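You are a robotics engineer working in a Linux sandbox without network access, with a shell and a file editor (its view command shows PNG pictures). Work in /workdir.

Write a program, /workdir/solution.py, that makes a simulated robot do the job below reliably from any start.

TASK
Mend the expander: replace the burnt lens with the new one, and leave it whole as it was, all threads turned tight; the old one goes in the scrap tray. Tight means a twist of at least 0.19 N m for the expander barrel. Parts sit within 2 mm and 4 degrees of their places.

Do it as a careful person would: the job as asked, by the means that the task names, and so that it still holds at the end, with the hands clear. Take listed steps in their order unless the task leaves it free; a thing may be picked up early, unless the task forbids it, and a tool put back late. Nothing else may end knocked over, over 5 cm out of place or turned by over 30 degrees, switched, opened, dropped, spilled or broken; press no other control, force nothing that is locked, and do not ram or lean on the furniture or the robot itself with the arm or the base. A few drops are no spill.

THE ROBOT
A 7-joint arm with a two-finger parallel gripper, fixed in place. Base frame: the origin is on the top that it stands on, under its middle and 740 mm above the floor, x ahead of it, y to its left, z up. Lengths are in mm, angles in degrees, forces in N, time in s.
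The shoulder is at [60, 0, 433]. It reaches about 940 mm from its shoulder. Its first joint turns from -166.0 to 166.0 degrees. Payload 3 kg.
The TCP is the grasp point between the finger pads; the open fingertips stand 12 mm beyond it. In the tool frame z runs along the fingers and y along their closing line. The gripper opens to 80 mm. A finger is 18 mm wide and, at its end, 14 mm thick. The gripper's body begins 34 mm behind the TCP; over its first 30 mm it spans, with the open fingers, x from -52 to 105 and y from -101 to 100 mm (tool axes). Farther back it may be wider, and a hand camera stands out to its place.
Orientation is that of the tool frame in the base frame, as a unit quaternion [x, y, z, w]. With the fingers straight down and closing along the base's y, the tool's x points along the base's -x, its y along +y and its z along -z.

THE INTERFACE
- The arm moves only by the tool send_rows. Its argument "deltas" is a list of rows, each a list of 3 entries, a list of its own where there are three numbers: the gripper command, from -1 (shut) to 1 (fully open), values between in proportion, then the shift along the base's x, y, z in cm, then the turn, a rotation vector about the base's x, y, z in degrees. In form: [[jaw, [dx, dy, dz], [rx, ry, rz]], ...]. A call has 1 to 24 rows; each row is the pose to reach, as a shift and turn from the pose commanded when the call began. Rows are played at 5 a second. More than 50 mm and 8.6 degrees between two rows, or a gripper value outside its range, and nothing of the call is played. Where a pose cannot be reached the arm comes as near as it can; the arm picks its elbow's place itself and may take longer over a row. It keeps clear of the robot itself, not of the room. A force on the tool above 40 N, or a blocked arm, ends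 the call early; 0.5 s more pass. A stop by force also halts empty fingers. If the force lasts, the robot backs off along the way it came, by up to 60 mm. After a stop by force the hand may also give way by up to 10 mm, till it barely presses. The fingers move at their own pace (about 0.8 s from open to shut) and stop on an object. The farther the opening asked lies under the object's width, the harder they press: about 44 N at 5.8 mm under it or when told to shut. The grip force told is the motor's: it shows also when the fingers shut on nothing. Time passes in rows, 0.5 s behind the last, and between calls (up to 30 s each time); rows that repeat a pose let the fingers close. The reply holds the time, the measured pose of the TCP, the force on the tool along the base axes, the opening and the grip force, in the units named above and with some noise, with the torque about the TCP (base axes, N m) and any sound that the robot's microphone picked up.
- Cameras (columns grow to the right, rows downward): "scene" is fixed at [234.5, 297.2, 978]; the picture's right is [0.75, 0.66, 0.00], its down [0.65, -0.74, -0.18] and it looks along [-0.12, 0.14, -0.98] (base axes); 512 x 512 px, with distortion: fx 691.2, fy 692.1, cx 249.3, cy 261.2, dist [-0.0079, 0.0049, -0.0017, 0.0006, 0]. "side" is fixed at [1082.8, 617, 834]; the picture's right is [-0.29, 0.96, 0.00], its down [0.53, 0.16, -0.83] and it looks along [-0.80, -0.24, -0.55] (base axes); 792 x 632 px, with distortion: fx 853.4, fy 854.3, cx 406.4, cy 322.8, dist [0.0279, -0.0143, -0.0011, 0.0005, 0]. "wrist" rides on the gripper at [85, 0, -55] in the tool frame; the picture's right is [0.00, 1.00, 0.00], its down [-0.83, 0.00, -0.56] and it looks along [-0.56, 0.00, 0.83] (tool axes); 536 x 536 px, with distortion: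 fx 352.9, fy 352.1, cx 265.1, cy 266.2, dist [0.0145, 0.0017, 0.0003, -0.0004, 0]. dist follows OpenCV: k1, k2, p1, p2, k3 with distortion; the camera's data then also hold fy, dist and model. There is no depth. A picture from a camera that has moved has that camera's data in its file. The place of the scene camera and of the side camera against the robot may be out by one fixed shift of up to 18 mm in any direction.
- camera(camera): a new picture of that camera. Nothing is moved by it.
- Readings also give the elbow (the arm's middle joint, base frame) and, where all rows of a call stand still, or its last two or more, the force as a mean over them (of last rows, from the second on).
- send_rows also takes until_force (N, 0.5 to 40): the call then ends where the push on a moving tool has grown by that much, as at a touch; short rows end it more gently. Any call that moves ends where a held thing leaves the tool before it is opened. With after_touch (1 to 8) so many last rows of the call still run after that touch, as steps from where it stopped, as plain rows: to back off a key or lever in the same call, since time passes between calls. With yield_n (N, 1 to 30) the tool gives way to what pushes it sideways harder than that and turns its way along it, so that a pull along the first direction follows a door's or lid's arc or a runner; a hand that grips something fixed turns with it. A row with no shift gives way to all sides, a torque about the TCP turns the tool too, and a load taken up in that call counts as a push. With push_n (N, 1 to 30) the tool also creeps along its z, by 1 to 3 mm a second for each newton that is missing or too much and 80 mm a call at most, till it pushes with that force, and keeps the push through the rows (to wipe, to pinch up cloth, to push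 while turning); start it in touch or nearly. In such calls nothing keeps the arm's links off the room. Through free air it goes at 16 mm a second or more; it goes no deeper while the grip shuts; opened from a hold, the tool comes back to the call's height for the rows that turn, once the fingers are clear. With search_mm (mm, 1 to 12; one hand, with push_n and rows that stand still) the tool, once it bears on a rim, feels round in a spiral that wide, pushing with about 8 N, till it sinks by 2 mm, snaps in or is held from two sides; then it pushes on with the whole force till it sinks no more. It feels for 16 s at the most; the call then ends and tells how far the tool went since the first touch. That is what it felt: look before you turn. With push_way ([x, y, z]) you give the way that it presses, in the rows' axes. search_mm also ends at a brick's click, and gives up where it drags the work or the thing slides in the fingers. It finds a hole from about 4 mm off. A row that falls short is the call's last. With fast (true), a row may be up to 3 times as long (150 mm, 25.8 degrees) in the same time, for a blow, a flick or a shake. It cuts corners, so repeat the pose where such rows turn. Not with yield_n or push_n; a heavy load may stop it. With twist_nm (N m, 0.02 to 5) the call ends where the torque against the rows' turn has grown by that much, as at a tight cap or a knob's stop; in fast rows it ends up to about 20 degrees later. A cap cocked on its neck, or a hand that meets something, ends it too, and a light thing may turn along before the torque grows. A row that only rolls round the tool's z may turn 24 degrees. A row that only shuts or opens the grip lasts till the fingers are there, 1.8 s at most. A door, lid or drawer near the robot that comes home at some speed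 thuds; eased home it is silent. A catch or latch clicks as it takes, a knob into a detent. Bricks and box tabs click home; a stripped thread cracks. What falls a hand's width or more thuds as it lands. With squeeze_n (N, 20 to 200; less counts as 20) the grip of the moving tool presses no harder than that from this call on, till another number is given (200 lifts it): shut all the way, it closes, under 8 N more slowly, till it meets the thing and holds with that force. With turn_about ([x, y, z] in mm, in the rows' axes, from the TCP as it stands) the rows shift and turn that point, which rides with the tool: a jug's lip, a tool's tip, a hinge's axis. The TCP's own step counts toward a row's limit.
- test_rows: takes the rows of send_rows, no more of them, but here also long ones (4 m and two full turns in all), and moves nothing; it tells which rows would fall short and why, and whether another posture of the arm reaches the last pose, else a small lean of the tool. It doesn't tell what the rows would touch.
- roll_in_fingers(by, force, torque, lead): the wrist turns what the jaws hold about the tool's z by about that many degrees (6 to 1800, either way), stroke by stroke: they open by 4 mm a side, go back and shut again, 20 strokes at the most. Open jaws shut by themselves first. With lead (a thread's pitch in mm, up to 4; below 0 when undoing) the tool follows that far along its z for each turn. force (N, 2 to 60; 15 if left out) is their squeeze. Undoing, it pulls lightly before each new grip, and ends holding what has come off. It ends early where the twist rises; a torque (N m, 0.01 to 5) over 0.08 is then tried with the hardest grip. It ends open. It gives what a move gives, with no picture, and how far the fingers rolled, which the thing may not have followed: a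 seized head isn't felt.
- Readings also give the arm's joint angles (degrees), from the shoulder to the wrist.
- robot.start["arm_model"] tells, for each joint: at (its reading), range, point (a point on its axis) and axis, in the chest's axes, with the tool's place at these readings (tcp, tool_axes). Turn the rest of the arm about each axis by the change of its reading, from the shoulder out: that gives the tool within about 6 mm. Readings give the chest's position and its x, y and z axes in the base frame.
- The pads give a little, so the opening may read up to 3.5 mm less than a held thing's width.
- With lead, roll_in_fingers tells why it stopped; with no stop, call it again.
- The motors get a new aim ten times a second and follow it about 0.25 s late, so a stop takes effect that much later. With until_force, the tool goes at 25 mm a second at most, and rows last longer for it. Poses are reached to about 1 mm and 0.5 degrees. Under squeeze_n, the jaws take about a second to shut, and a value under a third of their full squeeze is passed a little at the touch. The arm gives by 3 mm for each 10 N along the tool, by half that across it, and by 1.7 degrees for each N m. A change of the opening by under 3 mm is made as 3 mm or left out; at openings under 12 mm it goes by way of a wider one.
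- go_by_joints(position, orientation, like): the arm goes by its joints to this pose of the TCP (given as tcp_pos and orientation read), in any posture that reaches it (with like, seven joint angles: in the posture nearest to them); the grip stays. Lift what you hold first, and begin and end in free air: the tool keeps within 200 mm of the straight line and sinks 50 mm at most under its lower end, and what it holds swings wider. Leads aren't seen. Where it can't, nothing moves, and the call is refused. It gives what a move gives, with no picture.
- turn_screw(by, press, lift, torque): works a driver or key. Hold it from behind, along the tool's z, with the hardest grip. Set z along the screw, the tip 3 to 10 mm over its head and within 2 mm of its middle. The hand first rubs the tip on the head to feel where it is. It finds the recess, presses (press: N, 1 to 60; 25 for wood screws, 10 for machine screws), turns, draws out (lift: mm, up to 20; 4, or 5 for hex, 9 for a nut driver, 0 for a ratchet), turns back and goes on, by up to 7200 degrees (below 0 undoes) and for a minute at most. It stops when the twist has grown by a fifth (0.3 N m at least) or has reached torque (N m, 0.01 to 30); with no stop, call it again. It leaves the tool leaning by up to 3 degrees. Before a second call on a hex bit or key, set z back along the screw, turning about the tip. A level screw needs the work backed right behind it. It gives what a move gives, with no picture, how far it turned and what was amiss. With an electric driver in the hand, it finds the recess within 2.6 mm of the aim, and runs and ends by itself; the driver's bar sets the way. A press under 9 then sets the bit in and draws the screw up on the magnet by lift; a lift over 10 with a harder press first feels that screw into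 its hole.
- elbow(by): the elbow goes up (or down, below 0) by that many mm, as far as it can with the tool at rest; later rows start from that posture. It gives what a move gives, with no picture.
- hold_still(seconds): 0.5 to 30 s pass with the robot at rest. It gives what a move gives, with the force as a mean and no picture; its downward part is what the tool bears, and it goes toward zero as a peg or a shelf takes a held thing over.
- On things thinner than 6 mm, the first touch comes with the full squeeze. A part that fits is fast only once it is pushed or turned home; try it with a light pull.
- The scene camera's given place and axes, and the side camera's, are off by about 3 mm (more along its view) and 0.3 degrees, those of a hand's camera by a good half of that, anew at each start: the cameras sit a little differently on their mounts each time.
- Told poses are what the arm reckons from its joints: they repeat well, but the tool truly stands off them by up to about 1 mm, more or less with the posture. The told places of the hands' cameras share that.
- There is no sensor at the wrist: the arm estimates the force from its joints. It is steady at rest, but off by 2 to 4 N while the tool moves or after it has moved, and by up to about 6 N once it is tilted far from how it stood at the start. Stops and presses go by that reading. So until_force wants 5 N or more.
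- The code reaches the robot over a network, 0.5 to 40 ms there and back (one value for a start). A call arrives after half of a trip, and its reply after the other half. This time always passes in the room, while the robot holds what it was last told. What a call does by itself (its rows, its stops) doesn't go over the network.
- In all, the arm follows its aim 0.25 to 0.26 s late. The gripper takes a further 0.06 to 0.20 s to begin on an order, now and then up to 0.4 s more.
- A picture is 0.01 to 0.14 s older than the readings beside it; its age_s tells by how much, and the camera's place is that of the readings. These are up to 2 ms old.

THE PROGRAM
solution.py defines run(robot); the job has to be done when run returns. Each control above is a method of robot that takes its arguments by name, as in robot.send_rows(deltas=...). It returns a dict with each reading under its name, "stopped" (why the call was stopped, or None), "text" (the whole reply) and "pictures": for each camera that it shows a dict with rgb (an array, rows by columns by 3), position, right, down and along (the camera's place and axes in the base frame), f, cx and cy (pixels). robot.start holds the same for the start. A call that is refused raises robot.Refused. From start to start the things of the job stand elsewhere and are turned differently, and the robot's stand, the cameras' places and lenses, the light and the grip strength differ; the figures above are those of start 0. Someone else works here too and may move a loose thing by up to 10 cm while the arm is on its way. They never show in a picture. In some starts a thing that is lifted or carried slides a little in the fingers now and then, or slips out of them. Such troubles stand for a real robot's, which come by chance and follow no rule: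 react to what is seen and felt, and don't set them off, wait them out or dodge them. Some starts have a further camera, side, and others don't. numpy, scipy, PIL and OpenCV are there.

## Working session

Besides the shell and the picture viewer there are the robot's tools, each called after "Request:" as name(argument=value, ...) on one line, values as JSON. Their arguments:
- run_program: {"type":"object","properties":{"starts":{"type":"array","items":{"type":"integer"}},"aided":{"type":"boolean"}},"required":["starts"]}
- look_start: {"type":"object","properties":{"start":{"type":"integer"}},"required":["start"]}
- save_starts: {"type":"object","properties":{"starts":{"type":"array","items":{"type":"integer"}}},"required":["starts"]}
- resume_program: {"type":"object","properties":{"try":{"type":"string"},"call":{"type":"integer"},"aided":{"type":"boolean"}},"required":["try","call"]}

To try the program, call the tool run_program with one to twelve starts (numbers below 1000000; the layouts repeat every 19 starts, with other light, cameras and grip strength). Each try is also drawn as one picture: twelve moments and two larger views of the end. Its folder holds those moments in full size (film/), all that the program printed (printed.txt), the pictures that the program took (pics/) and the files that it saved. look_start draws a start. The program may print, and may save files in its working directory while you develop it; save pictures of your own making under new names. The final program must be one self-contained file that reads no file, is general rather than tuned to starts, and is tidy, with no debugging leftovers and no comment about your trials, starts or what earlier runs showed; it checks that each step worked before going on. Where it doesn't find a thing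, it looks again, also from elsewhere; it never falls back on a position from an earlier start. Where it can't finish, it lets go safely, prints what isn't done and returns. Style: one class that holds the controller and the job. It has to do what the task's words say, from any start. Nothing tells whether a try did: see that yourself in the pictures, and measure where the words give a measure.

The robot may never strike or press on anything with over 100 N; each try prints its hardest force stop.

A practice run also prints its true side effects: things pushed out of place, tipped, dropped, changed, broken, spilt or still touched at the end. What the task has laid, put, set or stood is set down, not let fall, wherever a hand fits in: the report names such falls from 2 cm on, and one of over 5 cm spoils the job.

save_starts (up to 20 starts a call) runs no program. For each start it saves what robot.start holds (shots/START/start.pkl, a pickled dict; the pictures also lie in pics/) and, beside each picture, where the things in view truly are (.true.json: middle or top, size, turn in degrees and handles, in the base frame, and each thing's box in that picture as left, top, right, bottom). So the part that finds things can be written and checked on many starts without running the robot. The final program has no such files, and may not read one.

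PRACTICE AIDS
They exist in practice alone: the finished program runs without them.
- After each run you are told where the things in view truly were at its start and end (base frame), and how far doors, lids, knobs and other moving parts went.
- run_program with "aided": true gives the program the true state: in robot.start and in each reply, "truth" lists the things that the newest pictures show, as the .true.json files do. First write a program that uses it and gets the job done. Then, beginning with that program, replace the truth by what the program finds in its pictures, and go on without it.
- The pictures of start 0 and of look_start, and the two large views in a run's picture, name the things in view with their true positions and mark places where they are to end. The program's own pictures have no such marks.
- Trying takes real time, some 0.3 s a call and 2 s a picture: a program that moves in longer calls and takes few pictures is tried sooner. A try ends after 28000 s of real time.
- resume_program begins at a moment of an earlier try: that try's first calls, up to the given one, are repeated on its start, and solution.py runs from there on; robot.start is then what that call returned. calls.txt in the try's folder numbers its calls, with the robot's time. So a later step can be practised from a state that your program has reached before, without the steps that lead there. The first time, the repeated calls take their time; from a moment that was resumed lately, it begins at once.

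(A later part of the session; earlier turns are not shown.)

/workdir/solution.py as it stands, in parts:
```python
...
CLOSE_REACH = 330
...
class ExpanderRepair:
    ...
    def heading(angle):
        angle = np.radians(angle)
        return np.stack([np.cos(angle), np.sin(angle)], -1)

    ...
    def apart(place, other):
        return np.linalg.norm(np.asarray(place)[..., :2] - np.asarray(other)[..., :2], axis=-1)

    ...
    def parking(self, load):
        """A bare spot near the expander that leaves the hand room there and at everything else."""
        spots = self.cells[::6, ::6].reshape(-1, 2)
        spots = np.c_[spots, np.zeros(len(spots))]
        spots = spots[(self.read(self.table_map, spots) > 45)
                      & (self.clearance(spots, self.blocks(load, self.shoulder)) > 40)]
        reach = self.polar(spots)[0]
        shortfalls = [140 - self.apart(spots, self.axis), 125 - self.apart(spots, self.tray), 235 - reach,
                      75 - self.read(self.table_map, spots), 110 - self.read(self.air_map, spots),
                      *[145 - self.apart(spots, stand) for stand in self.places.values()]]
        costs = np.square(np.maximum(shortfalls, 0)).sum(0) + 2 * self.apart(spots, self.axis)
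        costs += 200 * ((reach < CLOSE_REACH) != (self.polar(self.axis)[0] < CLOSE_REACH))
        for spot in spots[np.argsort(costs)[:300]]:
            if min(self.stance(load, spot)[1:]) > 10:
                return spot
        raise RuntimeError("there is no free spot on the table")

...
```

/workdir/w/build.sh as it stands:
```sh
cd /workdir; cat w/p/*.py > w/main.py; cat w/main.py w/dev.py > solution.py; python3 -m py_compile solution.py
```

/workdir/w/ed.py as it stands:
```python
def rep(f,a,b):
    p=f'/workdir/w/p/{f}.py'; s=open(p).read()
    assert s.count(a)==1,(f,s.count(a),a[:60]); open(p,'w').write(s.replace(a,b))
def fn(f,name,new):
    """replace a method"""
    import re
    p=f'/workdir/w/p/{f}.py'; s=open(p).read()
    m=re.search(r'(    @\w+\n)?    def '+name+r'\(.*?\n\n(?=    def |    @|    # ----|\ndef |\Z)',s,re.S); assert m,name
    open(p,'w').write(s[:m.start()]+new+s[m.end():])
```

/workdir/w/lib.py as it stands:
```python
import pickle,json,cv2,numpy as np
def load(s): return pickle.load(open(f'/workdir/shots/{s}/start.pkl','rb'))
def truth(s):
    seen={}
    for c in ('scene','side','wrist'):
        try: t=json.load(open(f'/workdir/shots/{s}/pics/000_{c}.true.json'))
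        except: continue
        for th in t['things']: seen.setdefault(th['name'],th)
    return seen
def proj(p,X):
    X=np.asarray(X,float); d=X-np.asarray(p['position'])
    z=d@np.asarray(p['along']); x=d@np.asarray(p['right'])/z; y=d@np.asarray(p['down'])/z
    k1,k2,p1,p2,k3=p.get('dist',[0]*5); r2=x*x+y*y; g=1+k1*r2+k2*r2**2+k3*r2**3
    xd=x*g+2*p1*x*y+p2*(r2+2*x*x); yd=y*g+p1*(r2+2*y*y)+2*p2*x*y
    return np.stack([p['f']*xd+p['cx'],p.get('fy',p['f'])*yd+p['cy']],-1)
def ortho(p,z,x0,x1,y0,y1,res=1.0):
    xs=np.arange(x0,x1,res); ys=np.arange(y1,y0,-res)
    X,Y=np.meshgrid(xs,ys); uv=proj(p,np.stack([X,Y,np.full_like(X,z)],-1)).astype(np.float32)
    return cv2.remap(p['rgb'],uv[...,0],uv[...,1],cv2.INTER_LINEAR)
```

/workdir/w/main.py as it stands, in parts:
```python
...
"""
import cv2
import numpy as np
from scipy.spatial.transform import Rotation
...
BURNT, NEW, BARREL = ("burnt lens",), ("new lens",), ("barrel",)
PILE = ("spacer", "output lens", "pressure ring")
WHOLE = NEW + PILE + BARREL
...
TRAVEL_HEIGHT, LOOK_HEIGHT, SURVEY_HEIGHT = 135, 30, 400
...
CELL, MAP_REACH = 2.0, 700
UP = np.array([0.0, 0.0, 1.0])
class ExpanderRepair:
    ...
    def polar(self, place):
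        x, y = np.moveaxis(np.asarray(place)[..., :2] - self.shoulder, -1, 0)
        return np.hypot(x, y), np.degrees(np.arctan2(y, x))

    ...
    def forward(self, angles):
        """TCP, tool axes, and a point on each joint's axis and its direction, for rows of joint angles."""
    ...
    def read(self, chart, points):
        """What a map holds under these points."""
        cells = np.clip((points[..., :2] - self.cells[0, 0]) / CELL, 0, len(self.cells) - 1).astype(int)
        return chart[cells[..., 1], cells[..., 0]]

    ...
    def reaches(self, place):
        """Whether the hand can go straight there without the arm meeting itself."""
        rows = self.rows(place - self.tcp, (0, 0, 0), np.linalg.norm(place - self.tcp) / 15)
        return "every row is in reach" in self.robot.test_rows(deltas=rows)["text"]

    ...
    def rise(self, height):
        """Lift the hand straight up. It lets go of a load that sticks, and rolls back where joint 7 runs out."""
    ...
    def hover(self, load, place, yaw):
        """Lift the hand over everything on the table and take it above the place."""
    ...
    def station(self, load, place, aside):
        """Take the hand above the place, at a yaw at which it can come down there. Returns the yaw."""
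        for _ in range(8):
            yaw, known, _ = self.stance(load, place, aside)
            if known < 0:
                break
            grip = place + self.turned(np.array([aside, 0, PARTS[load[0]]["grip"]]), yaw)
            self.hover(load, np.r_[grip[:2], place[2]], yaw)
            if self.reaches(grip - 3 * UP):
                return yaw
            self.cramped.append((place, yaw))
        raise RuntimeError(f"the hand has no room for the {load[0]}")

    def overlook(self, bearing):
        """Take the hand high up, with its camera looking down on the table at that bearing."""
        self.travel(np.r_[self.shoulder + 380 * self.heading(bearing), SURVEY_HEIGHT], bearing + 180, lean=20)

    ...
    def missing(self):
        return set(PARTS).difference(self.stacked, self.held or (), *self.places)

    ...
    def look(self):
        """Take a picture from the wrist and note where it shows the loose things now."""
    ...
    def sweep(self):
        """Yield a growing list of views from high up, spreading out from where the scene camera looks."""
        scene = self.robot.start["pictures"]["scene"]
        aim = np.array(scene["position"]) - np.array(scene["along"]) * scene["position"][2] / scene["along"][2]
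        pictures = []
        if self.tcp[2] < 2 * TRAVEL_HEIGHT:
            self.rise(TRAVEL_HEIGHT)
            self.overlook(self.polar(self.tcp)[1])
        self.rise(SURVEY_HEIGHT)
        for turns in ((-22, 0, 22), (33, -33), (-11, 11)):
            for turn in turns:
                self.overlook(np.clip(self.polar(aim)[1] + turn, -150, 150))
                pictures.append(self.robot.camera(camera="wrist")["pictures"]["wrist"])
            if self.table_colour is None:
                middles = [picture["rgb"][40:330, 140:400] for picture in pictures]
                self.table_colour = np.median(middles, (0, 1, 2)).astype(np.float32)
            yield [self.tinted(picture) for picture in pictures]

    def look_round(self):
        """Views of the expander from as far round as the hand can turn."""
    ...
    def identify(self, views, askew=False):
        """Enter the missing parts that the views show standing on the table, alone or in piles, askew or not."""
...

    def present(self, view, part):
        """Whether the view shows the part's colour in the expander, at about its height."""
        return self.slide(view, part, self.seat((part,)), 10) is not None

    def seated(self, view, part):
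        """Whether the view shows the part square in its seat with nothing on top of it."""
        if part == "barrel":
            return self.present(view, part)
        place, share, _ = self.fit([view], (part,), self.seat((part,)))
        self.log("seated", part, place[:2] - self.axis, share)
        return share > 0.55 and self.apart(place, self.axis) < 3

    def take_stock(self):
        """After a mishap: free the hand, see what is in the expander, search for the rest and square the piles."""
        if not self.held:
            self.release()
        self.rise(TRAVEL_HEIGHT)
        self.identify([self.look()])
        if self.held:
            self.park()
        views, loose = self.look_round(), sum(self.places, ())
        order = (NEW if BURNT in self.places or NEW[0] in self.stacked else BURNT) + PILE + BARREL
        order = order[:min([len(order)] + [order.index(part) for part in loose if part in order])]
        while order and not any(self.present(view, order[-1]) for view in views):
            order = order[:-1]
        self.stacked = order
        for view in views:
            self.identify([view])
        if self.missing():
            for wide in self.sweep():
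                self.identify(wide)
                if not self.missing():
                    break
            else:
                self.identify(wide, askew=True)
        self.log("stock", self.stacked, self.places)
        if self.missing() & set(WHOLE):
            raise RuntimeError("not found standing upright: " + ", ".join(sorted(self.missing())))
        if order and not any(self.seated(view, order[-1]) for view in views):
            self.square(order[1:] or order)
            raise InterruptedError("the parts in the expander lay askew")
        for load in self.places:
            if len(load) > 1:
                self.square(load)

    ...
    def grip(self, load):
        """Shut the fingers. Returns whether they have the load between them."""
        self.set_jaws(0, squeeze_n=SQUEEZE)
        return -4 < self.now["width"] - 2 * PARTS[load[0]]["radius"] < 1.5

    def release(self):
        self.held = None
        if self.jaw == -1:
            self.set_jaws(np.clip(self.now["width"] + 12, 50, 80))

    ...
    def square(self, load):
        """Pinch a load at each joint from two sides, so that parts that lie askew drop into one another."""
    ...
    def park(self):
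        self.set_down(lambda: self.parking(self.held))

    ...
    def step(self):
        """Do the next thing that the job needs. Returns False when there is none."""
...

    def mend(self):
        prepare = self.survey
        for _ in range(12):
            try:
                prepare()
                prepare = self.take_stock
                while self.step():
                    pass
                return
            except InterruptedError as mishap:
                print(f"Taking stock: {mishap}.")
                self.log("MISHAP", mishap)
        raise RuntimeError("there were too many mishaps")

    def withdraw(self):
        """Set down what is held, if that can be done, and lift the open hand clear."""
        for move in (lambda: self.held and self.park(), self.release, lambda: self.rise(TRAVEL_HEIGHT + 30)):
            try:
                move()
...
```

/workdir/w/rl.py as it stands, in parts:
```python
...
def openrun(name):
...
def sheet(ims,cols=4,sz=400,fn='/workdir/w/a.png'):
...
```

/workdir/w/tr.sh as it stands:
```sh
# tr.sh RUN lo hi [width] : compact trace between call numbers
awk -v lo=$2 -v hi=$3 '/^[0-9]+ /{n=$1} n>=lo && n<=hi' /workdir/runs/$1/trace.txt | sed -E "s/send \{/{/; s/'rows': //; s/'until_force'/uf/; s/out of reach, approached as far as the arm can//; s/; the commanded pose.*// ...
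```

Request:
run_program(starts=[2,3,7,10,0,18,1,4,5,15], aided=true)

```text
start 2: the program ran to its end; ended at 288 s after 223 calls; force stops 0; side effects: none; picture: runs/037_start2/film.png
truly, at the start (base frame, mm): new lens middle [262.0, -25.0, 9.0], turned 94.0 degrees; output lens middle [280.0, 47.0, 83.0], turned 0.0 degrees; pressure ring middle [280.0, 47.0, 95.0], turned 0.0 degrees; expander barrel middle [280.0, 47.0, 69.0], turned 0.0 degrees; exp scrap top [495.0, 92.0, 4.0], turned -2.0 degrees; scrap tray middle [495.0, 92.0, 13.0], turned -2.0 degrees; slotted post middle [635.0, 157.0, 55.0], turned -2.0 degrees; guard roof middle [670.0, 12.0, 16.0], turned 0.0 degrees; beam dump middle [725.0, 157.0, 18.0], turned 0.0 degrees
truly, at the end (base frame, mm): new lens middle [262.0, -25.0, 9.0], turned 94.0 degrees; spacer tube middle [281.0, 46.0, 65.0], turned -5.0 degrees; output lens middle [281.0, 46.0, 83.0], turned -8.0 degrees; pressure ring middle [281.0, 46.0, 95.0], turned -7.0 degrees; expander barrel middle [369.0, -112.0, 39.0], turned -29.0 degrees; burnt lens middle [280.0, 46.0, 46.0], turned -2.0 degrees; exp scrap top [495.0, 92.0, 4.0], turned -2.0 degrees; scrap tray middle [495.0, 92.0, 13.0], turned -2.0 degrees; expander leaflet middle [165.0, 327.0, 133.0], turned -12.0 degrees; slotted post middle [635.0, 157.0, 55.0], turned -2.0 degrees; guard roof middle [670.0, 12.0, 16.0], turned 0.0 degrees
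drop E h46: 1,0,68/9 -2,-2,86/9 -3,-4,97/9 | ok | ok []
drop E h32: ok
drop E h46: ok
drop E h36: ok
drop E h29: ok
drop E h45: ok
drop E h31: ok

start 3: the program ran to its end; ended at 279 s after 198 calls; force stops 0; side effects: none; picture: runs/037_start3/film.png
truly, at the start (base frame, mm): new lens middle [297.0, -6.0, 9.0], turned 123.0 degrees; output lens middle [280.0, 147.0, 83.0], turned 0.0 degrees; pressure ring middle [280.0, 147.0, 95.0], turned 0.0 degrees; expander barrel middle [280.0, 147.0, 69.0], turned 0.0 degrees; exp scrap top [411.0, 175.0, 4.0], turned -78.0 degrees; expander leaflet middle [303.0, 429.0, 133.0], turned 12.0 degrees; scrap tray middle [411.0, 175.0, 13.0], turned -78.0 degrees
truly, at the end (base frame, mm): new lens middle [297.0, -6.0, 9.0], turned 123.0 degrees; spacer tube middle [522.0, 327.0, 21.0], turned -40.0 degrees; output lens middle [561.0, 370.0, 19.0], turned -7.0 degrees; pressure ring middle [560.0, 370.0, 8.0], turned -7.0 degrees; expander barrel middle [428.0, 57.0, 39.0], turned -87.0 degrees; burnt lens middle [280.0, 147.0, 46.0], turned 0.0 degrees; exp scrap top [411.0, 175.0, 4.0], turned -78.0 degrees; scrap tray middle [411.0, 175.0, 13.0], turned -78.0 degrees; slotted post middle [635.0, 257.0, 55.0], turned -2.0 degrees; expander leaflet middle [303.0, 429.0, 133.0], turned 12.0 degrees
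drop T h79: ok
drop T h47: ok
drop T h83: ok
drop T h70: ok
drop T h47: 28,38,21/90 67,81,19/180 66,81,8/180 not found standing upright: pressure ring

start 7: the program ran to its end; ended at 253 s after 170 calls; force stops 0; side effects: none; picture: runs/037_start7/film.png
truly, at the start (base frame, mm): new lens middle [347.0, -17.0, 9.0], turned 150.0 degrees; output lens middle [280.0, 97.0, 83.0], turned 0.0 degrees; pressure ring middle [280.0, 97.0, 95.0], turned 0.0 degrees; expander barrel middle [280.0, 97.0, 69.0], turned 0.0 degrees; exp scrap top [419.0, 124.0, 4.0], turned 118.0 degrees; scrap tray middle [419.0, 124.0, 13.0], turned 118.0 degrees; slotted post middle [635.0, 207.0, 55.0], turned -2.0 degrees; expander leaflet middle [304.0, 388.0, 133.0], turned 1.0 degrees; guard roof middle [670.0, 62.0, 16.0], turned 0.0 degrees; beam dump middle [725.0, 207.0, 18.0], turned 0.0 degrees
truly, at the end (base frame, mm): new lens middle [347.0, -17.0, 9.0], turned 150.0 degrees; spacer tube middle [464.0, 193.0, 21.0], turned -6.0 degrees; output lens middle [487.0, 138.0, 17.0], turned 164.0 degrees; pressure ring middle [506.0, 120.0, 8.0], turned -151.0 degrees; expander barrel middle [476.0, -76.0, 39.0], turned -92.0 degrees; burnt lens middle [280.0, 97.0, 46.0], turned 0.0 degrees; exp scrap top [415.0, 122.0, 4.0], turned 116.0 degrees; scrap tray middle [415.0, 122.0, 13.0], turned 116.0 degrees; slotted post middle [635.0, 207.0, 55.0], turned -2.0 degrees
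drop T h81: ok
drop T h73: ok
drop T h58: -57,-12,21/90 -34,-67,17/154 -15,-85,8/180 not found standing upright: pressure ring, spacer

start 10: the program ran to its end; ended at 227 s after 152 calls; force stops 0; side effects: none; picture: runs/037_start10/film.png
truly, at the start (base frame, mm): new lens middle [378.0, -21.0, 9.0], turned 133.0 degrees; output lens middle [280.0, 47.0, 83.0], turned 0.0 degrees; pressure ring middle [280.0, 47.0, 95.0], turned 0.0 degrees; expander barrel middle [280.0, 47.0, 69.0], turned 0.0 degrees; exp scrap top [496.0, 13.0, 4.0], turned -84.0 degrees; scrap tray middle [496.0, 13.0, 13.0], turned -84.0 degrees; guard roof middle [670.0, 12.0, 16.0], turned 0.0 degrees
truly, at the end (base frame, mm): new lens middle [378.0, -21.0, 9.0], turned 133.0 degrees; spacer tube middle [516.0, -142.0, 21.0], turned 130.0 degrees; output lens middle [564.0, -79.0, 18.0], turned -117.0 degrees; pressure ring middle [568.0, -62.0, 8.0], turned -89.0 degrees; expander barrel middle [296.0, -125.0, 39.0], turned -37.0 degrees; burnt lens middle [280.0, 47.0, 46.0], turned 0.0 degrees; exp scrap top [496.0, 13.0, 4.0], turned -84.0 degrees; expander leaflet middle [258.0, 286.0, 133.0], turned -13.0 degrees; slotted post middle [635.0, 157.0, 55.0], turned -2.0 degrees
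drop T h49: ok
drop T h66: 38,-13,21/90 86,50,18/151 90,67,8/180 not found standing upright: pressure ring, spacer

start 0: the program ran to its end; ended at 346 s after 259 calls; force stops 0; side effects: none; picture: runs/037_start0/film.png
truly, at the start (base frame, mm): new lens middle [234.0, 335.0, 9.0], turned 35.0 degrees; output lens middle [94.0, 302.0, 83.0], turned 45.0 degrees; pressure ring middle [94.0, 302.0, 95.0], turned 45.0 degrees; expander barrel middle [94.0, 302.0, 69.0], turned 45.0 degrees; exp scrap top [122.0, 473.0, 4.0], turned 52.0 degrees
truly, at the end (base frame, mm): new lens middle [234.0, 335.0, 9.0], turned 35.0 degrees; spacer tube middle [95.0, 300.0, 68.0], turned 40.0 degrees; output lens middle [92.0, 306.0, 85.0], turned 40.0 degrees; pressure ring middle [90.0, 309.0, 96.0], turned 40.0 degrees; expander barrel middle [-52.0, 295.0, 39.0], turned 70.0 degrees; burnt lens middle [94.0, 302.0, 46.0], turned 44.0 degrees; exp scrap top [122.0, 473.0, 4.0], turned 52.0 degrees; expander leaflet middle [-66.0, 603.0, 133.0], turned 42.0 degrees
drop E h37: ok
drop E h22: -2,-1,68/15 1,2,86/15 3,5,97/15 | ok | ok []
drop E h34: ok
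drop E h15: ok
ttr(s.r, name)(**kw)
               ~~~~~~~~~~~~~~~~~~^^^^^^
           ~~~~~~~~~~~~^^
Refused: it found no way there; nothing moved

start 18: the program ran to its end; ended at 270 s after 194 calls; force stops 0; side effects: none; picture: runs/037_start18/film.png
truly, at the start (base frame, mm): new lens middle [273.0, -64.0, 9.0], turned -81.0 degrees; output lens middle [280.0, 97.0, 83.0], turned 0.0 degrees; pressure ring middle [280.0, 97.0, 95.0], turned 0.0 degrees; expander barrel middle [280.0, 97.0, 69.0], turned 0.0 degrees; exp scrap top [478.0, 146.0, 4.0], turned -116.0 degrees; scrap tray middle [478.0, 146.0, 13.0], turned -116.0 degrees; slotted post middle [635.0, 207.0, 55.0], turned -2.0 degrees; expander leaflet middle [209.0, 384.0, 133.0], turned 12.0 degrees
truly, at the end (base frame, mm): new lens middle [273.0, -64.0, 9.0], turned -81.0 degrees; spacer tube middle [377.0, 205.0, 15.0], turned -5.0 degrees; pressure ring middle [208.0, 265.0, 8.0], turned 1.0 degrees; expander barrel middle [382.0, 17.0, 39.0], turned -25.0 degrees; burnt lens middle [280.0, 97.0, 46.0], turned 0.0 degrees; exp scrap top [478.0, 146.0, 4.0], turned -116.0 degrees; scrap tray middle [478.0, 146.0, 13.0], turned -116.0 degrees; expander leaflet middle [208.0, 384.0, 133.0], turned 12.0 degrees; slotted post middle [635.0, 207.0, 55.0], turned -2.0 degrees; guard roof middle [670.0, 62.0, 16.0], turned 0.0 degrees
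drop T h60: ok
drop T h79: ok
  ! 137 send 114  ['heard: thud']
drop T h88: ok
drop T h66: ok
drop T h79: ok
drop T h73: 13,0,15/0 -111,26,9/180 -156,60,8/0 | 13,0,15/0 -111,26,9/180 -156,60,8/0 [('pressure ring',), ('spacer',), ('output lens',)]

start 1: the program ran to its end; ended at 242 s after 162 calls; force stops 0; side effects: none; picture: runs/037_start1/film.png
truly, at the start (base frame, mm): new lens middle [30.0, -475.0, 9.0], turned 64.0 degrees; output lens middle [97.0, -280.0, 83.0], turned -90.0 degrees; pressure ring middle [97.0, -280.0, 95.0], turned -90.0 degrees; expander barrel middle [97.0, -280.0, 69.0], turned -90.0 degrees; exp scrap top [163.0, -451.0, 4.0], turned -103.0 degrees; scrap tray middle [163.0, -451.0, 13.0], turned -103.0 degrees; slotted post middle [207.0, -635.0, 55.0], turned -92.0 degrees; guard roof middle [62.0, -670.0, 16.0], turned -90.0 degrees; beam dump middle [207.0, -725.0, 18.0], turned -90.0 degrees
truly, at the end (base frame, mm): new lens middle [30.0, -475.0, 9.0], turned 64.0 degrees; spacer tube middle [161.0, -160.0, 21.0], turned -139.0 degrees; output lens middle [126.0, -119.0, 19.0], turned -83.0 degrees; pressure ring middle [126.0, -119.0, 8.0], turned -83.0 degrees; expander barrel middle [-29.0, -219.0, 39.0], turned -98.0 degrees; burnt lens middle [96.0, -280.0, 46.0], turned -90.0 degrees; exp scrap top [163.0, -451.0, 4.0], turned -103.0 degrees; expander leaflet middle [396.0, -194.0, 133.0], turned -93.0 degrees; scrap tray middle [163.0, -451.0, 13.0], turned -103.0 degrees
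drop T h58: ok
drop T h41: ok
drop T h72: -28,30,21/90 -63,71,19/180 -63,71,8/180 not found standing upright: pressure ring, spacer

start 4: the program ran to its end; ended at 276 s after 193 calls; force stops 0; side effects: none; picture: runs/037_start4/film.png
truly, at the start (base frame, mm): new lens middle [180.0, -280.0, 9.0], turned 153.0 degrees; output lens middle [97.0, -280.0, 83.0], turned -90.0 degrees; pressure ring middle [97.0, -280.0, 95.0], turned -90.0 degrees; expander barrel middle [97.0, -280.0, 69.0], turned -90.0 degrees; exp scrap top [175.0, -489.0, 4.0], turned -88.0 degrees; scrap tray middle [175.0, -489.0, 13.0], turned -88.0 degrees; slotted post middle [207.0, -635.0, 55.0], turned -92.0 degrees; expander leaflet middle [364.0, -250.0, 133.0], turned -95.0 degrees
truly, at the end (base frame, mm): new lens middle [183.0, -281.0, 9.0], turned 151.0 degrees; spacer tube middle [84.0, -577.0, 21.0], turned -95.0 degrees; output lens middle [150.0, -251.0, 15.0], turned -49.0 degrees; pressure ring middle [90.0, -199.0, 10.0], turned 110.0 degrees; expander barrel middle [-40.0, -256.0, 39.0], turned -141.0 degrees; burnt lens middle [97.0, -280.0, 46.0], turned -89.0 degrees; exp scrap top [174.0, -489.0, 4.0], turned -88.0 degrees; expander leaflet middle [364.0, -250.0, 133.0], turned -95.0 degrees; scrap tray middle [174.0, -489.0, 13.0], turned -88.0 degrees; slotted post middle [207.0, -635.0, 55.0], turned -92.0 degrees
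drop E h39: 0,2,68/13 1,-3,86/13 2,-6,97/13 | ok | ok []
drop E h28: ok
drop E h45: -6,-228,21/90 53,29,15/28 -7,81,10/174 not found standing upright: spacer

start 5: the program ran to its end; ended at 384 s after 302 calls; force stops 0; side effects: none; picture: runs/037_start5/film.png
truly, at the start (base frame, mm): new lens middle [64.0, 331.0, 9.0], turned -2.0 degrees; output lens middle [129.0, 267.0, 83.0], turned 45.0 degrees; pressure ring middle [129.0, 267.0, 95.0], turned 45.0 degrees; expander barrel middle [129.0, 267.0, 69.0], turned 45.0 degrees; exp scrap top [282.0, 204.0, 4.0], turned -112.0 degrees; slotted post middle [303.0, 595.0, 55.0], turned 43.0 degrees; expander leaflet middle [-78.0, 444.0, 133.0], turned 54.0 degrees; beam dump middle [366.0, 659.0, 18.0], turned 45.0 degrees; guard roof middle [430.0, 518.0, 16.0], turned 45.0 degrees; scrap tray middle [282.0, 204.0, 13.0], turned -112.0 degrees
truly, at the end (base frame, mm): new lens middle [64.0, 331.0, 9.0], turned -2.0 degrees; spacer tube middle [130.0, 266.0, 65.0], turned 35.0 degrees; output lens middle [130.0, 267.0, 83.0], turned 35.0 degrees; pressure ring middle [130.0, 267.0, 95.0], turned 35.0 degrees; expander barrel middle [236.0, 356.0, 39.0], turned -60.0 degrees; burnt lens middle [130.0, 267.0, 46.0], turned 44.0 degrees; exp scrap top [282.0, 204.0, 4.0], turned -112.0 degrees; scrap tray middle [282.0, 204.0, 13.0], turned -112.0 degrees; expander leaflet middle [-78.0, 444.0, 133.0], turned 54.0 degrees; slotted post middle [303.0, 595.0, 55.0], turned 43.0 degrees; guard roof middle [430.0, 518.0, 16.0], turned 45.0 degrees
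drop E h48: ok
drop E h42: ok
drop E h49: ok
drop E h40: ok
drop E h20: -2,-1,68/9 2,-1,86/9 4,-1,97/9 | ok | ok []
drop E h18: ok
drop E h24: -1,-3,68/18 1,3,85/18 3,7,96/18 | ok | ok []

start 15: the program ran to its end; ended at 296 s after 218 calls; force stops 0; side effects: none; picture: runs/037_start15/film.png
truly, at the start (base frame, mm): new lens middle [384.0, 212.0, 9.0], turned -87.0 degrees; output lens middle [200.0, 196.0, 83.0], turned 45.0 degrees; pressure ring middle [200.0, 196.0, 95.0], turned 45.0 degrees; expander barrel middle [200.0, 196.0, 69.0], turned 45.0 degrees; exp scrap top [305.0, 326.0, 4.0], turned -137.0 degrees; expander leaflet middle [61.0, 472.0, 133.0], turned 44.0 degrees; scrap tray middle [305.0, 326.0, 13.0], turned -137.0 degrees; slotted post middle [373.0, 525.0, 55.0], turned 43.0 degrees
truly, at the end (base frame, mm): new lens middle [384.0, 212.0, 9.0], turned -87.0 degrees; spacer tube middle [175.0, 300.0, 15.0], turned -50.0 degrees; output lens middle [175.0, 300.0, 33.0], turned -49.0 degrees; pressure ring middle [127.0, 335.0, 8.0], turned 75.0 degrees; expander barrel middle [296.0, 91.0, 39.0], turned 161.0 degrees; burnt lens middle [200.0, 196.0, 46.0], turned 45.0 degrees; exp scrap top [305.0, 326.0, 4.0], turned -137.0 degrees; scrap tray middle [305.0, 326.0, 13.0], turned -137.0 degrees; expander leaflet middle [61.0, 472.0, 133.0], turned 44.0 degrees; slotted post middle [373.0, 525.0, 55.0], turned 43.0 degrees; guard roof middle [501.0, 447.0, 16.0], turned 45.0 degrees; beam dump middle [437.0, 588.0, 18.0], turned 45.0 degrees
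drop T h63: ok
drop T h83: ok
drop T h81: 6,4,15/0 7,4,33/0 -42,39,8/180 | 6,4,15/0 6,4,33/0 -42,39,8/180 [('pressure ring',), ('spacer', 'output lens')]
```

```bash
cd /workdir; n=$(grep -E "^[0-9]+ " runs/037_start0/trace.txt | tail -1 | cut -d' ' -f1); sh w/tr.sh 037_start0 $((n-22)) $n 190 | head -40; grep -c REFUSED runs/02[678]*/trace.txt | sed 's/.*start//; s/.trace.txt//' | tr '\n' ' '
```

```text
237 {(11,0.6,[-0.6,0.6,-44.7],[-0.1,-0.0,-85.1])} R444 t320.5 p[93.6,302.9,141.1] yaw 5.8 tilt 0.2 F[0.6,-0.1,0.3] w63.8 0.1 q[119,28,-47,147,-119,-23,11]  
238 camera []
239 {(11,0.6,[0.4,-0.9,-0.1],[0.2,0.2,85.2])} R448 t323.9 p[93.9,302.3,141.5] yaw 91.1 tilt 0.0 F[1.2,0.5,0.0] w63.8 0.1 q[101,24,-25,142,-146,-18,-45]  
240 camera []
241 {(11,0.6,[0.1,-0.3,-0.5],[0.0,-0.0,84.9])} R452 t327.2 p[94.2,301.6,141.0] yaw 176.1 tilt 0.3 F[0.6,1.3,1.4] w63.8 0.1 q[100,24,-25,142,-147,-18,-129]  
242 camera []
243 go_b {} R460 t332.9 p[118.7,520.5,292.9] yaw 36.0 tilt 39.0 F[0.8,1.0,-1.2] w63.8 0.0 q[102,4,-16,139,-73,29,-64]  
244 go_b {} R463 t335.4 p[103.4,377.7,400.3] yaw -96.4 tilt 19.8 F[1.7,0.6,1.5] w63.8 0.1 q[84,-14,0,137,0,77,0]  
245 go_b {} R464 t336.8 p[244.2,332.7,400.1] yaw -119.3 tilt 19.9 F[-0.1,1.7,-1.0] w63.8 0.0 q[59,-14,1,137,0,77,0]  
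246 camera []
247 go_b {} R466 t338.2 p[105.9,377.2,399.8] yaw -96.9 tilt 20.1 F[1.4,2.7,1.1] w63.8 0.1 q[81,-14,1,137,0,77,0]  
248 camera []
249 go_b {} R468 t339.6 p[-38.4,367.2,399.9] yaw -74.9 tilt 19.9 F[1.1,2.0,1.5] w63.8 0.0 q[101,-14,3,137,0,77,0]  
250 camera []
251 go_by_joints REFUSED it found no way there; nothing moved
252 go_b {} R474 t342.9 p[-73.3,355.3,400.0] yaw -69.5 tilt 20.0 F[0.1,1.0,0.4] w63.8 0.0 q[104,-14,6,137,1,77,-1]  
253 go_by_joints REFUSED it found no way there; nothing moved
254 go_b {} R474 t343.7 p[-90.4,348.8,400.2] yaw -66.6 tilt 20.0 F[1.1,2.0,-0.8] w63.8 0.0 q[105,-15,7,137,1,77,-1]  
255 go_by_joints REFUSED it found no way there; nothing moved
256 go_by_joints REFUSED it found no way there; nothing moved
Traceback (most recent call last):
  File "solution.py",line 448,in swing
    self.note(self.robot.go_by_joints(position=tcp[0].tolist(),like=goal.tolist(),
              ~~~~~~~~~~~~~~~~~~~~~~~^^^^^^^^^^^^^^^^^^^^^^^^^^^^^^^^^^^^^^^^^^^^^^
  File "solution.py",line 940,in call
    try: rep = getattr(s.r,name)(**kw)
               ~~~~~~~~~~~~~~~~~~^^^^^^
Refused: it found no way there; nothing moved

During handling of the above exception,another exception occurred:

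Traceback (most recent call last):
  File "solution.py",line 448,in swing
12:0 2:0 3:5 5:5 7:4 9:4 20:2 22:6 23:3 25:3 27:4 29:3 30:0 32:3 33:2 35:4 36:3 37:4 30:4 38:2 39:2 40:2 41:6 42:3 43:5 44:1 45:4 46:4 47:4 48:3 
```

```bash
cd /workdir/w; cat > e.py <<'E'
from ed import *
fn('6find','take_stock','''    def take_stock(self):
        """After a mishap: free the hand, see what is in the expander, search for the rest and square the piles."""
        if not self.held:
            self.release()
        self.rise(TRAVEL_HEIGHT)
        self.identify([self.look()])
        if self.held:
            self.park()
        views, loose = self.look_round(), sum(self.places, ())
        order = (NEW if BURNT in self.places or NEW[0] in self.stacked else BURNT) + PILE + BARREL
        self.stacked = order = tuple(takewhile(lambda part: part not in loose, order))
        while self.stacked and not any(self.present(view, self.stacked[-1]) for view in views):
            self.stacked = self.stacked[:-1]
        askew = self.stacked and not any(self.seated(view, self.stacked[-1]) for view in views)
        for view in views:
            self.identify([view])
        if self.missing() and not askew:
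            self.search()
        self.log("stock", self.stacked, self.places)
        if askew:
            self.square(order[1:4] or order)
            raise InterruptedError("the parts in the expander lay askew")
        if self.missing() & set(WHOLE):
            raise InterruptedError("not found standing upright: " + ", ".join(sorted(self.missing())))
        for load in self.places:
            if len(load) > 1:
                self.square(load)

''')
rep('6find','''    def present(self, view, part):''','''    def search(self):
        """Look for the missing parts from high up; at the last, a pile that leans will do."""
        for views in self.sweep():
            self.identify(views)
            if not self.missing():
                return
        self.identify(views, askew=True)

    def present(self, view, part):''')
rep('0head','import cv2\n','from contextlib import suppress\nfrom itertools import takewhile\n\nimport cv2\n')
rep('6find','''                self.overlook(np.clip(self.polar(aim)[1] + turn, -150, 150))
''','''                with suppress(self.robot.Refused):
                    self.overlook(np.clip(self.polar(aim)[1] + turn, -150, 150))
''')
rep('5move','''            self.hover(load, np.r_[grip[:2], place[2]], yaw)
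            if self.reaches(grip - 3 * UP):
                return yaw
''','''            with suppress(self.robot.Refused):
                self.hover(load, np.r_[grip[:2], place[2]], yaw)
                if self.reaches(grip - 3 * UP):
                    return yaw
''')
fn('7job','mend','''    def mend(self):
        """Work through the job, taking stock after each mishap, unless the same one keeps coming back."""
        prepare, mishaps = self.survey, []
        while True:
            try:
                prepare()
                prepare = self.take_stock
                while self.step():
                    pass
                return
            except InterruptedError as mishap:
                mishaps.append(str(mishap))
                if mishaps.count(str(mishap)) > 3:
                    raise
                print(f"Taking stock: {mishap}.")
                self.log("MISHAP", mishap)

''')
E
python3 e.py; cd ..; sh w/build.sh; sed -n '/def take_stock/,/def grip/p' w/main.py | head -5
```

```text
    def take_stock(self):
        """After a mishap: free the hand, see what is in the expander, search for the rest and square the piles."""
        if not self.held:
            self.release()
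        self.rise(TRAVEL_HEIGHT)
```

```bash
cd /workdir; cat > /tmp/v.py <<'E'
exec(open('/workdir/w/rl.py').read())
e,P=openrun('031_start2')
e.__dict__.update(pickle.load(open('/workdir/runs/031_start2/state179.pkl','rb')))
ks=sorted(P)[:3]
im=np.dstack([np.clip(e.table_map/100,0,1),np.clip(e.air_map/150,0,1),(e.air_map<0)*0.5])
def px(p): return tuple(((np.array(p[:2])-e.cells[0,0])/CELL).astype(int).tolist())
im=(im*255).astype(np.uint8)
for p in list(e.places.values())+[e.axis,e.tray,(476,237)]: cv2.circle(im,px(p),10,(255,255,255),2)
print(e.read(e.air_map,np.array([476.,237])),e.read(e.table_map,np.array([476.,237])))
sheet([('map',im[150:600,250:700])]+[(k,P[k]['rgb']) for k in ks],sz=450)
print(P[ks[0]]['truth'].get('expander leaflet'),P[ks[2]]['truth'].get('expander leaflet'))
E
python3 /tmp/v.py
```

```text
111.48218 111.48218
None {'name': 'expander leaflet', 'centre': [165.0, 327.0, 133.0], 'size': [420.0, 193.0, 265.0], 'yaw': -12.0, 'tilt': 0, 'foot_top_z': [0.0, 265.0]}
```

View /workdir/w/a.png

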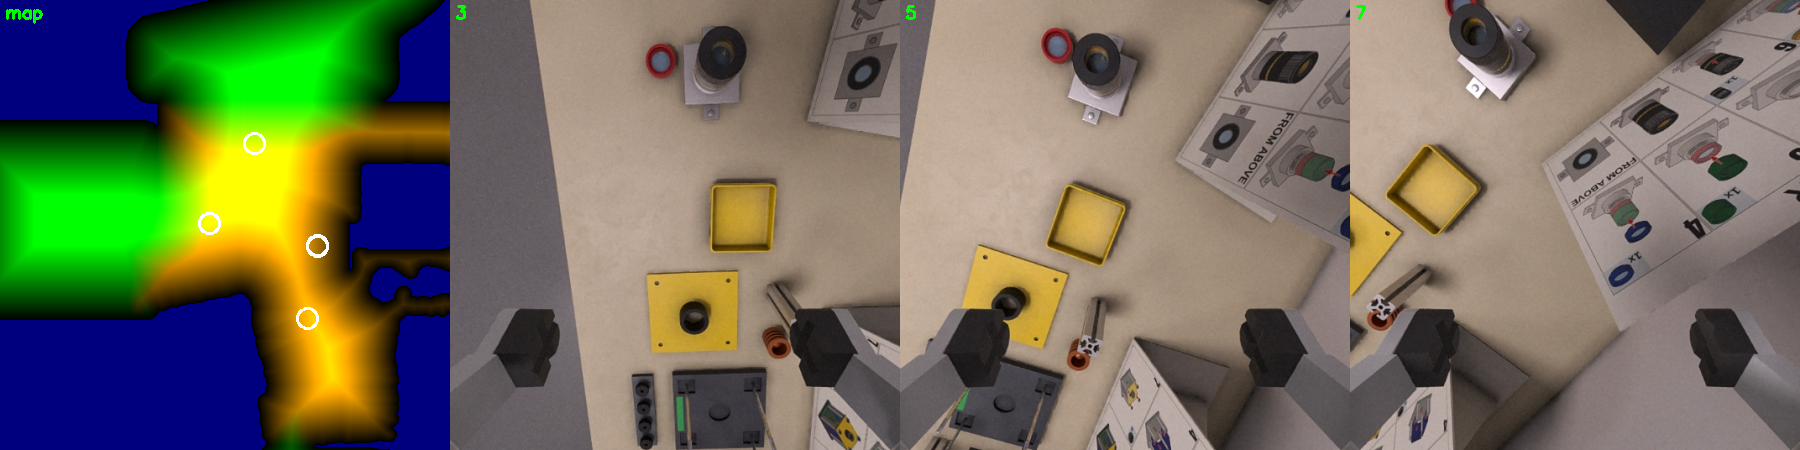

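```bash
cd /workdir; cat > /tmp/v.py <<'E'
exec(open('/workdir/w/rl.py').read())
e,P=openrun('031_start2')
e.__dict__.update(pickle.load(open('/workdir/runs/031_start2/state179.pkl','rb')))
for q in ([29,43,0,131,-1,4,-118],[-6,29,3,153,-144,3,75]):
    t,_,p,_=e.forward(np.array([q],float)); print(t[0]); print(np.c_[p[0],e.read(e.air_map,p[0])])
E
python3 /tmp/v.py; grep -h "lowered" runs/028_start*/trace.txt | grep -E "barrel|spacer" | grep -E " 0\. +\]" | sed 's/.*lowered//' | tr -s ' ' | tr '\n' ';'
```

```text
[490.87 240.11  30.88]
[[ 60.1    0.08 433.1  162.  ]
 [ 60.1    0.08 433.1  162.  ]
 [248.62 104.47 664.25 101.51]
 [301.46 133.67 607.94  63.12]
 [408.3  192.93 234.73  50.33]
 [408.3  192.93 234.73  50.33]
 [487.82 238.51 130.82 123.09]]
[287.93  41.18  75.25]
[[ 60.1    0.08 433.1  162.  ]
 [ 60.1    0.08 433.1  162.  ]
 [212.43 -15.99 709.51 141.88]
 [284.58 -19.31 669.54 172.74]
 [354.32 -13.55 283.13 203.97]
 [354.32 -13.55 283.13 203.97]
 [287.17  41.68 175.24 157.45]]
 barrel [ -28.2 -220.08 0. ] -0.1; spacer [ -64.2 -364.08 0. ] 0.1; barrel [-52.1 295.91 0. ] -0.1; spacer [223.9 187.91 0. ] 0.2; barrel [ -28. -219.78 0. ] -0.4; spacer [ 188. -183.78 0. ] -0.1; barrel [ 368.1 -111.92 0. ] -0.3; spacer [476.1 -27.92 0. ] 0.3; barrel [428.1 55.98 0. ] 0.1; spacer [512.1 247.98 0. ] 0.4; barrel [ -40. -256.08 0. ] -0.2; spacer [ 56. -412.08 0. ] 0.1; barrel [223.9 368.21 0. ] -0.1; spacer [355.9 308.21 0. ] 0.0; barrel [ -88. -195.98 0. ] -0.4; spacer [ 188. -183.98 0. ] -0.0; barrel [475.9 -75.92 0. ] -0.5; spacer [511.9 200.08 0. ] 0.2; barrel [224. 163.8 0. ] 0.2; spacer [392. 343.8 0. ] 0.1; barrel [212.2 188.01 0. ] 0.1; spacer [128.2 644.01 0. ] 0.3; barrel [ 271.7 -124.02 0. ] -0.2; spacer [ 487.7 -124.02 0. ] -0.0;
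```

```bash
cd /workdir/w; cat > e.py <<'E'
from ed import *
rep('4room','''        reach = self.polar(spots)[0]
''','''        reach, bearing = self.polar(spots)
        wrists = spots[:, :2] + np.where(reach < CLOSE_REACH, 90, -90)[:, None] * self.heading(bearing)
''')
rep('4room','''110 - self.read(self.air_map, spots),
                      *[145''','''110 - self.read(self.air_map, spots),
                      100 - self.read(self.air_map, wrists),
                      *[145''')
E
python3 e.py; cd ..; cat > w/moved.py <<'E'

_step = ExpanderRepair.step
def _mv(self):
    if not hasattr(self, 'rng'): self.rng = np.random.default_rng(int(self.robot.start['pictures']['wrist']['rgb'].sum() % 100000)); self.k = 0
    self.k += 1
    d = lambda: np.r_[self.rng.uniform(60, 100) * self.heading(self.rng.uniform(0, 360)), 0]
    which = {3: 'tray', 4: NEW, 5: PILE, 6: BARREL}.get(self.k)
    if which:
        for _ in range(200):
            s = d(); p = (self.tray if which == 'tray' else self.places[which]) + s
            others = [v for l, v in self.places.items() if l != which] + [self.axis] + ([] if which == 'tray' else [self.tray])
            if self.read(self.table_map, p) > 30 and self.polar(p)[0] > 200 and min(self.apart(p, o) for o in others) > (110 if which == 'tray' else 85):
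                if which == 'tray': self.tray = p
                else: self.places[which] = p
                self.log('FAKE', which, s); break
    return _step(self)
ExpanderRepair.step = _mv
E
sh w/build.sh; cat w/moved.py >> solution.py
```

```text
(no output)
```

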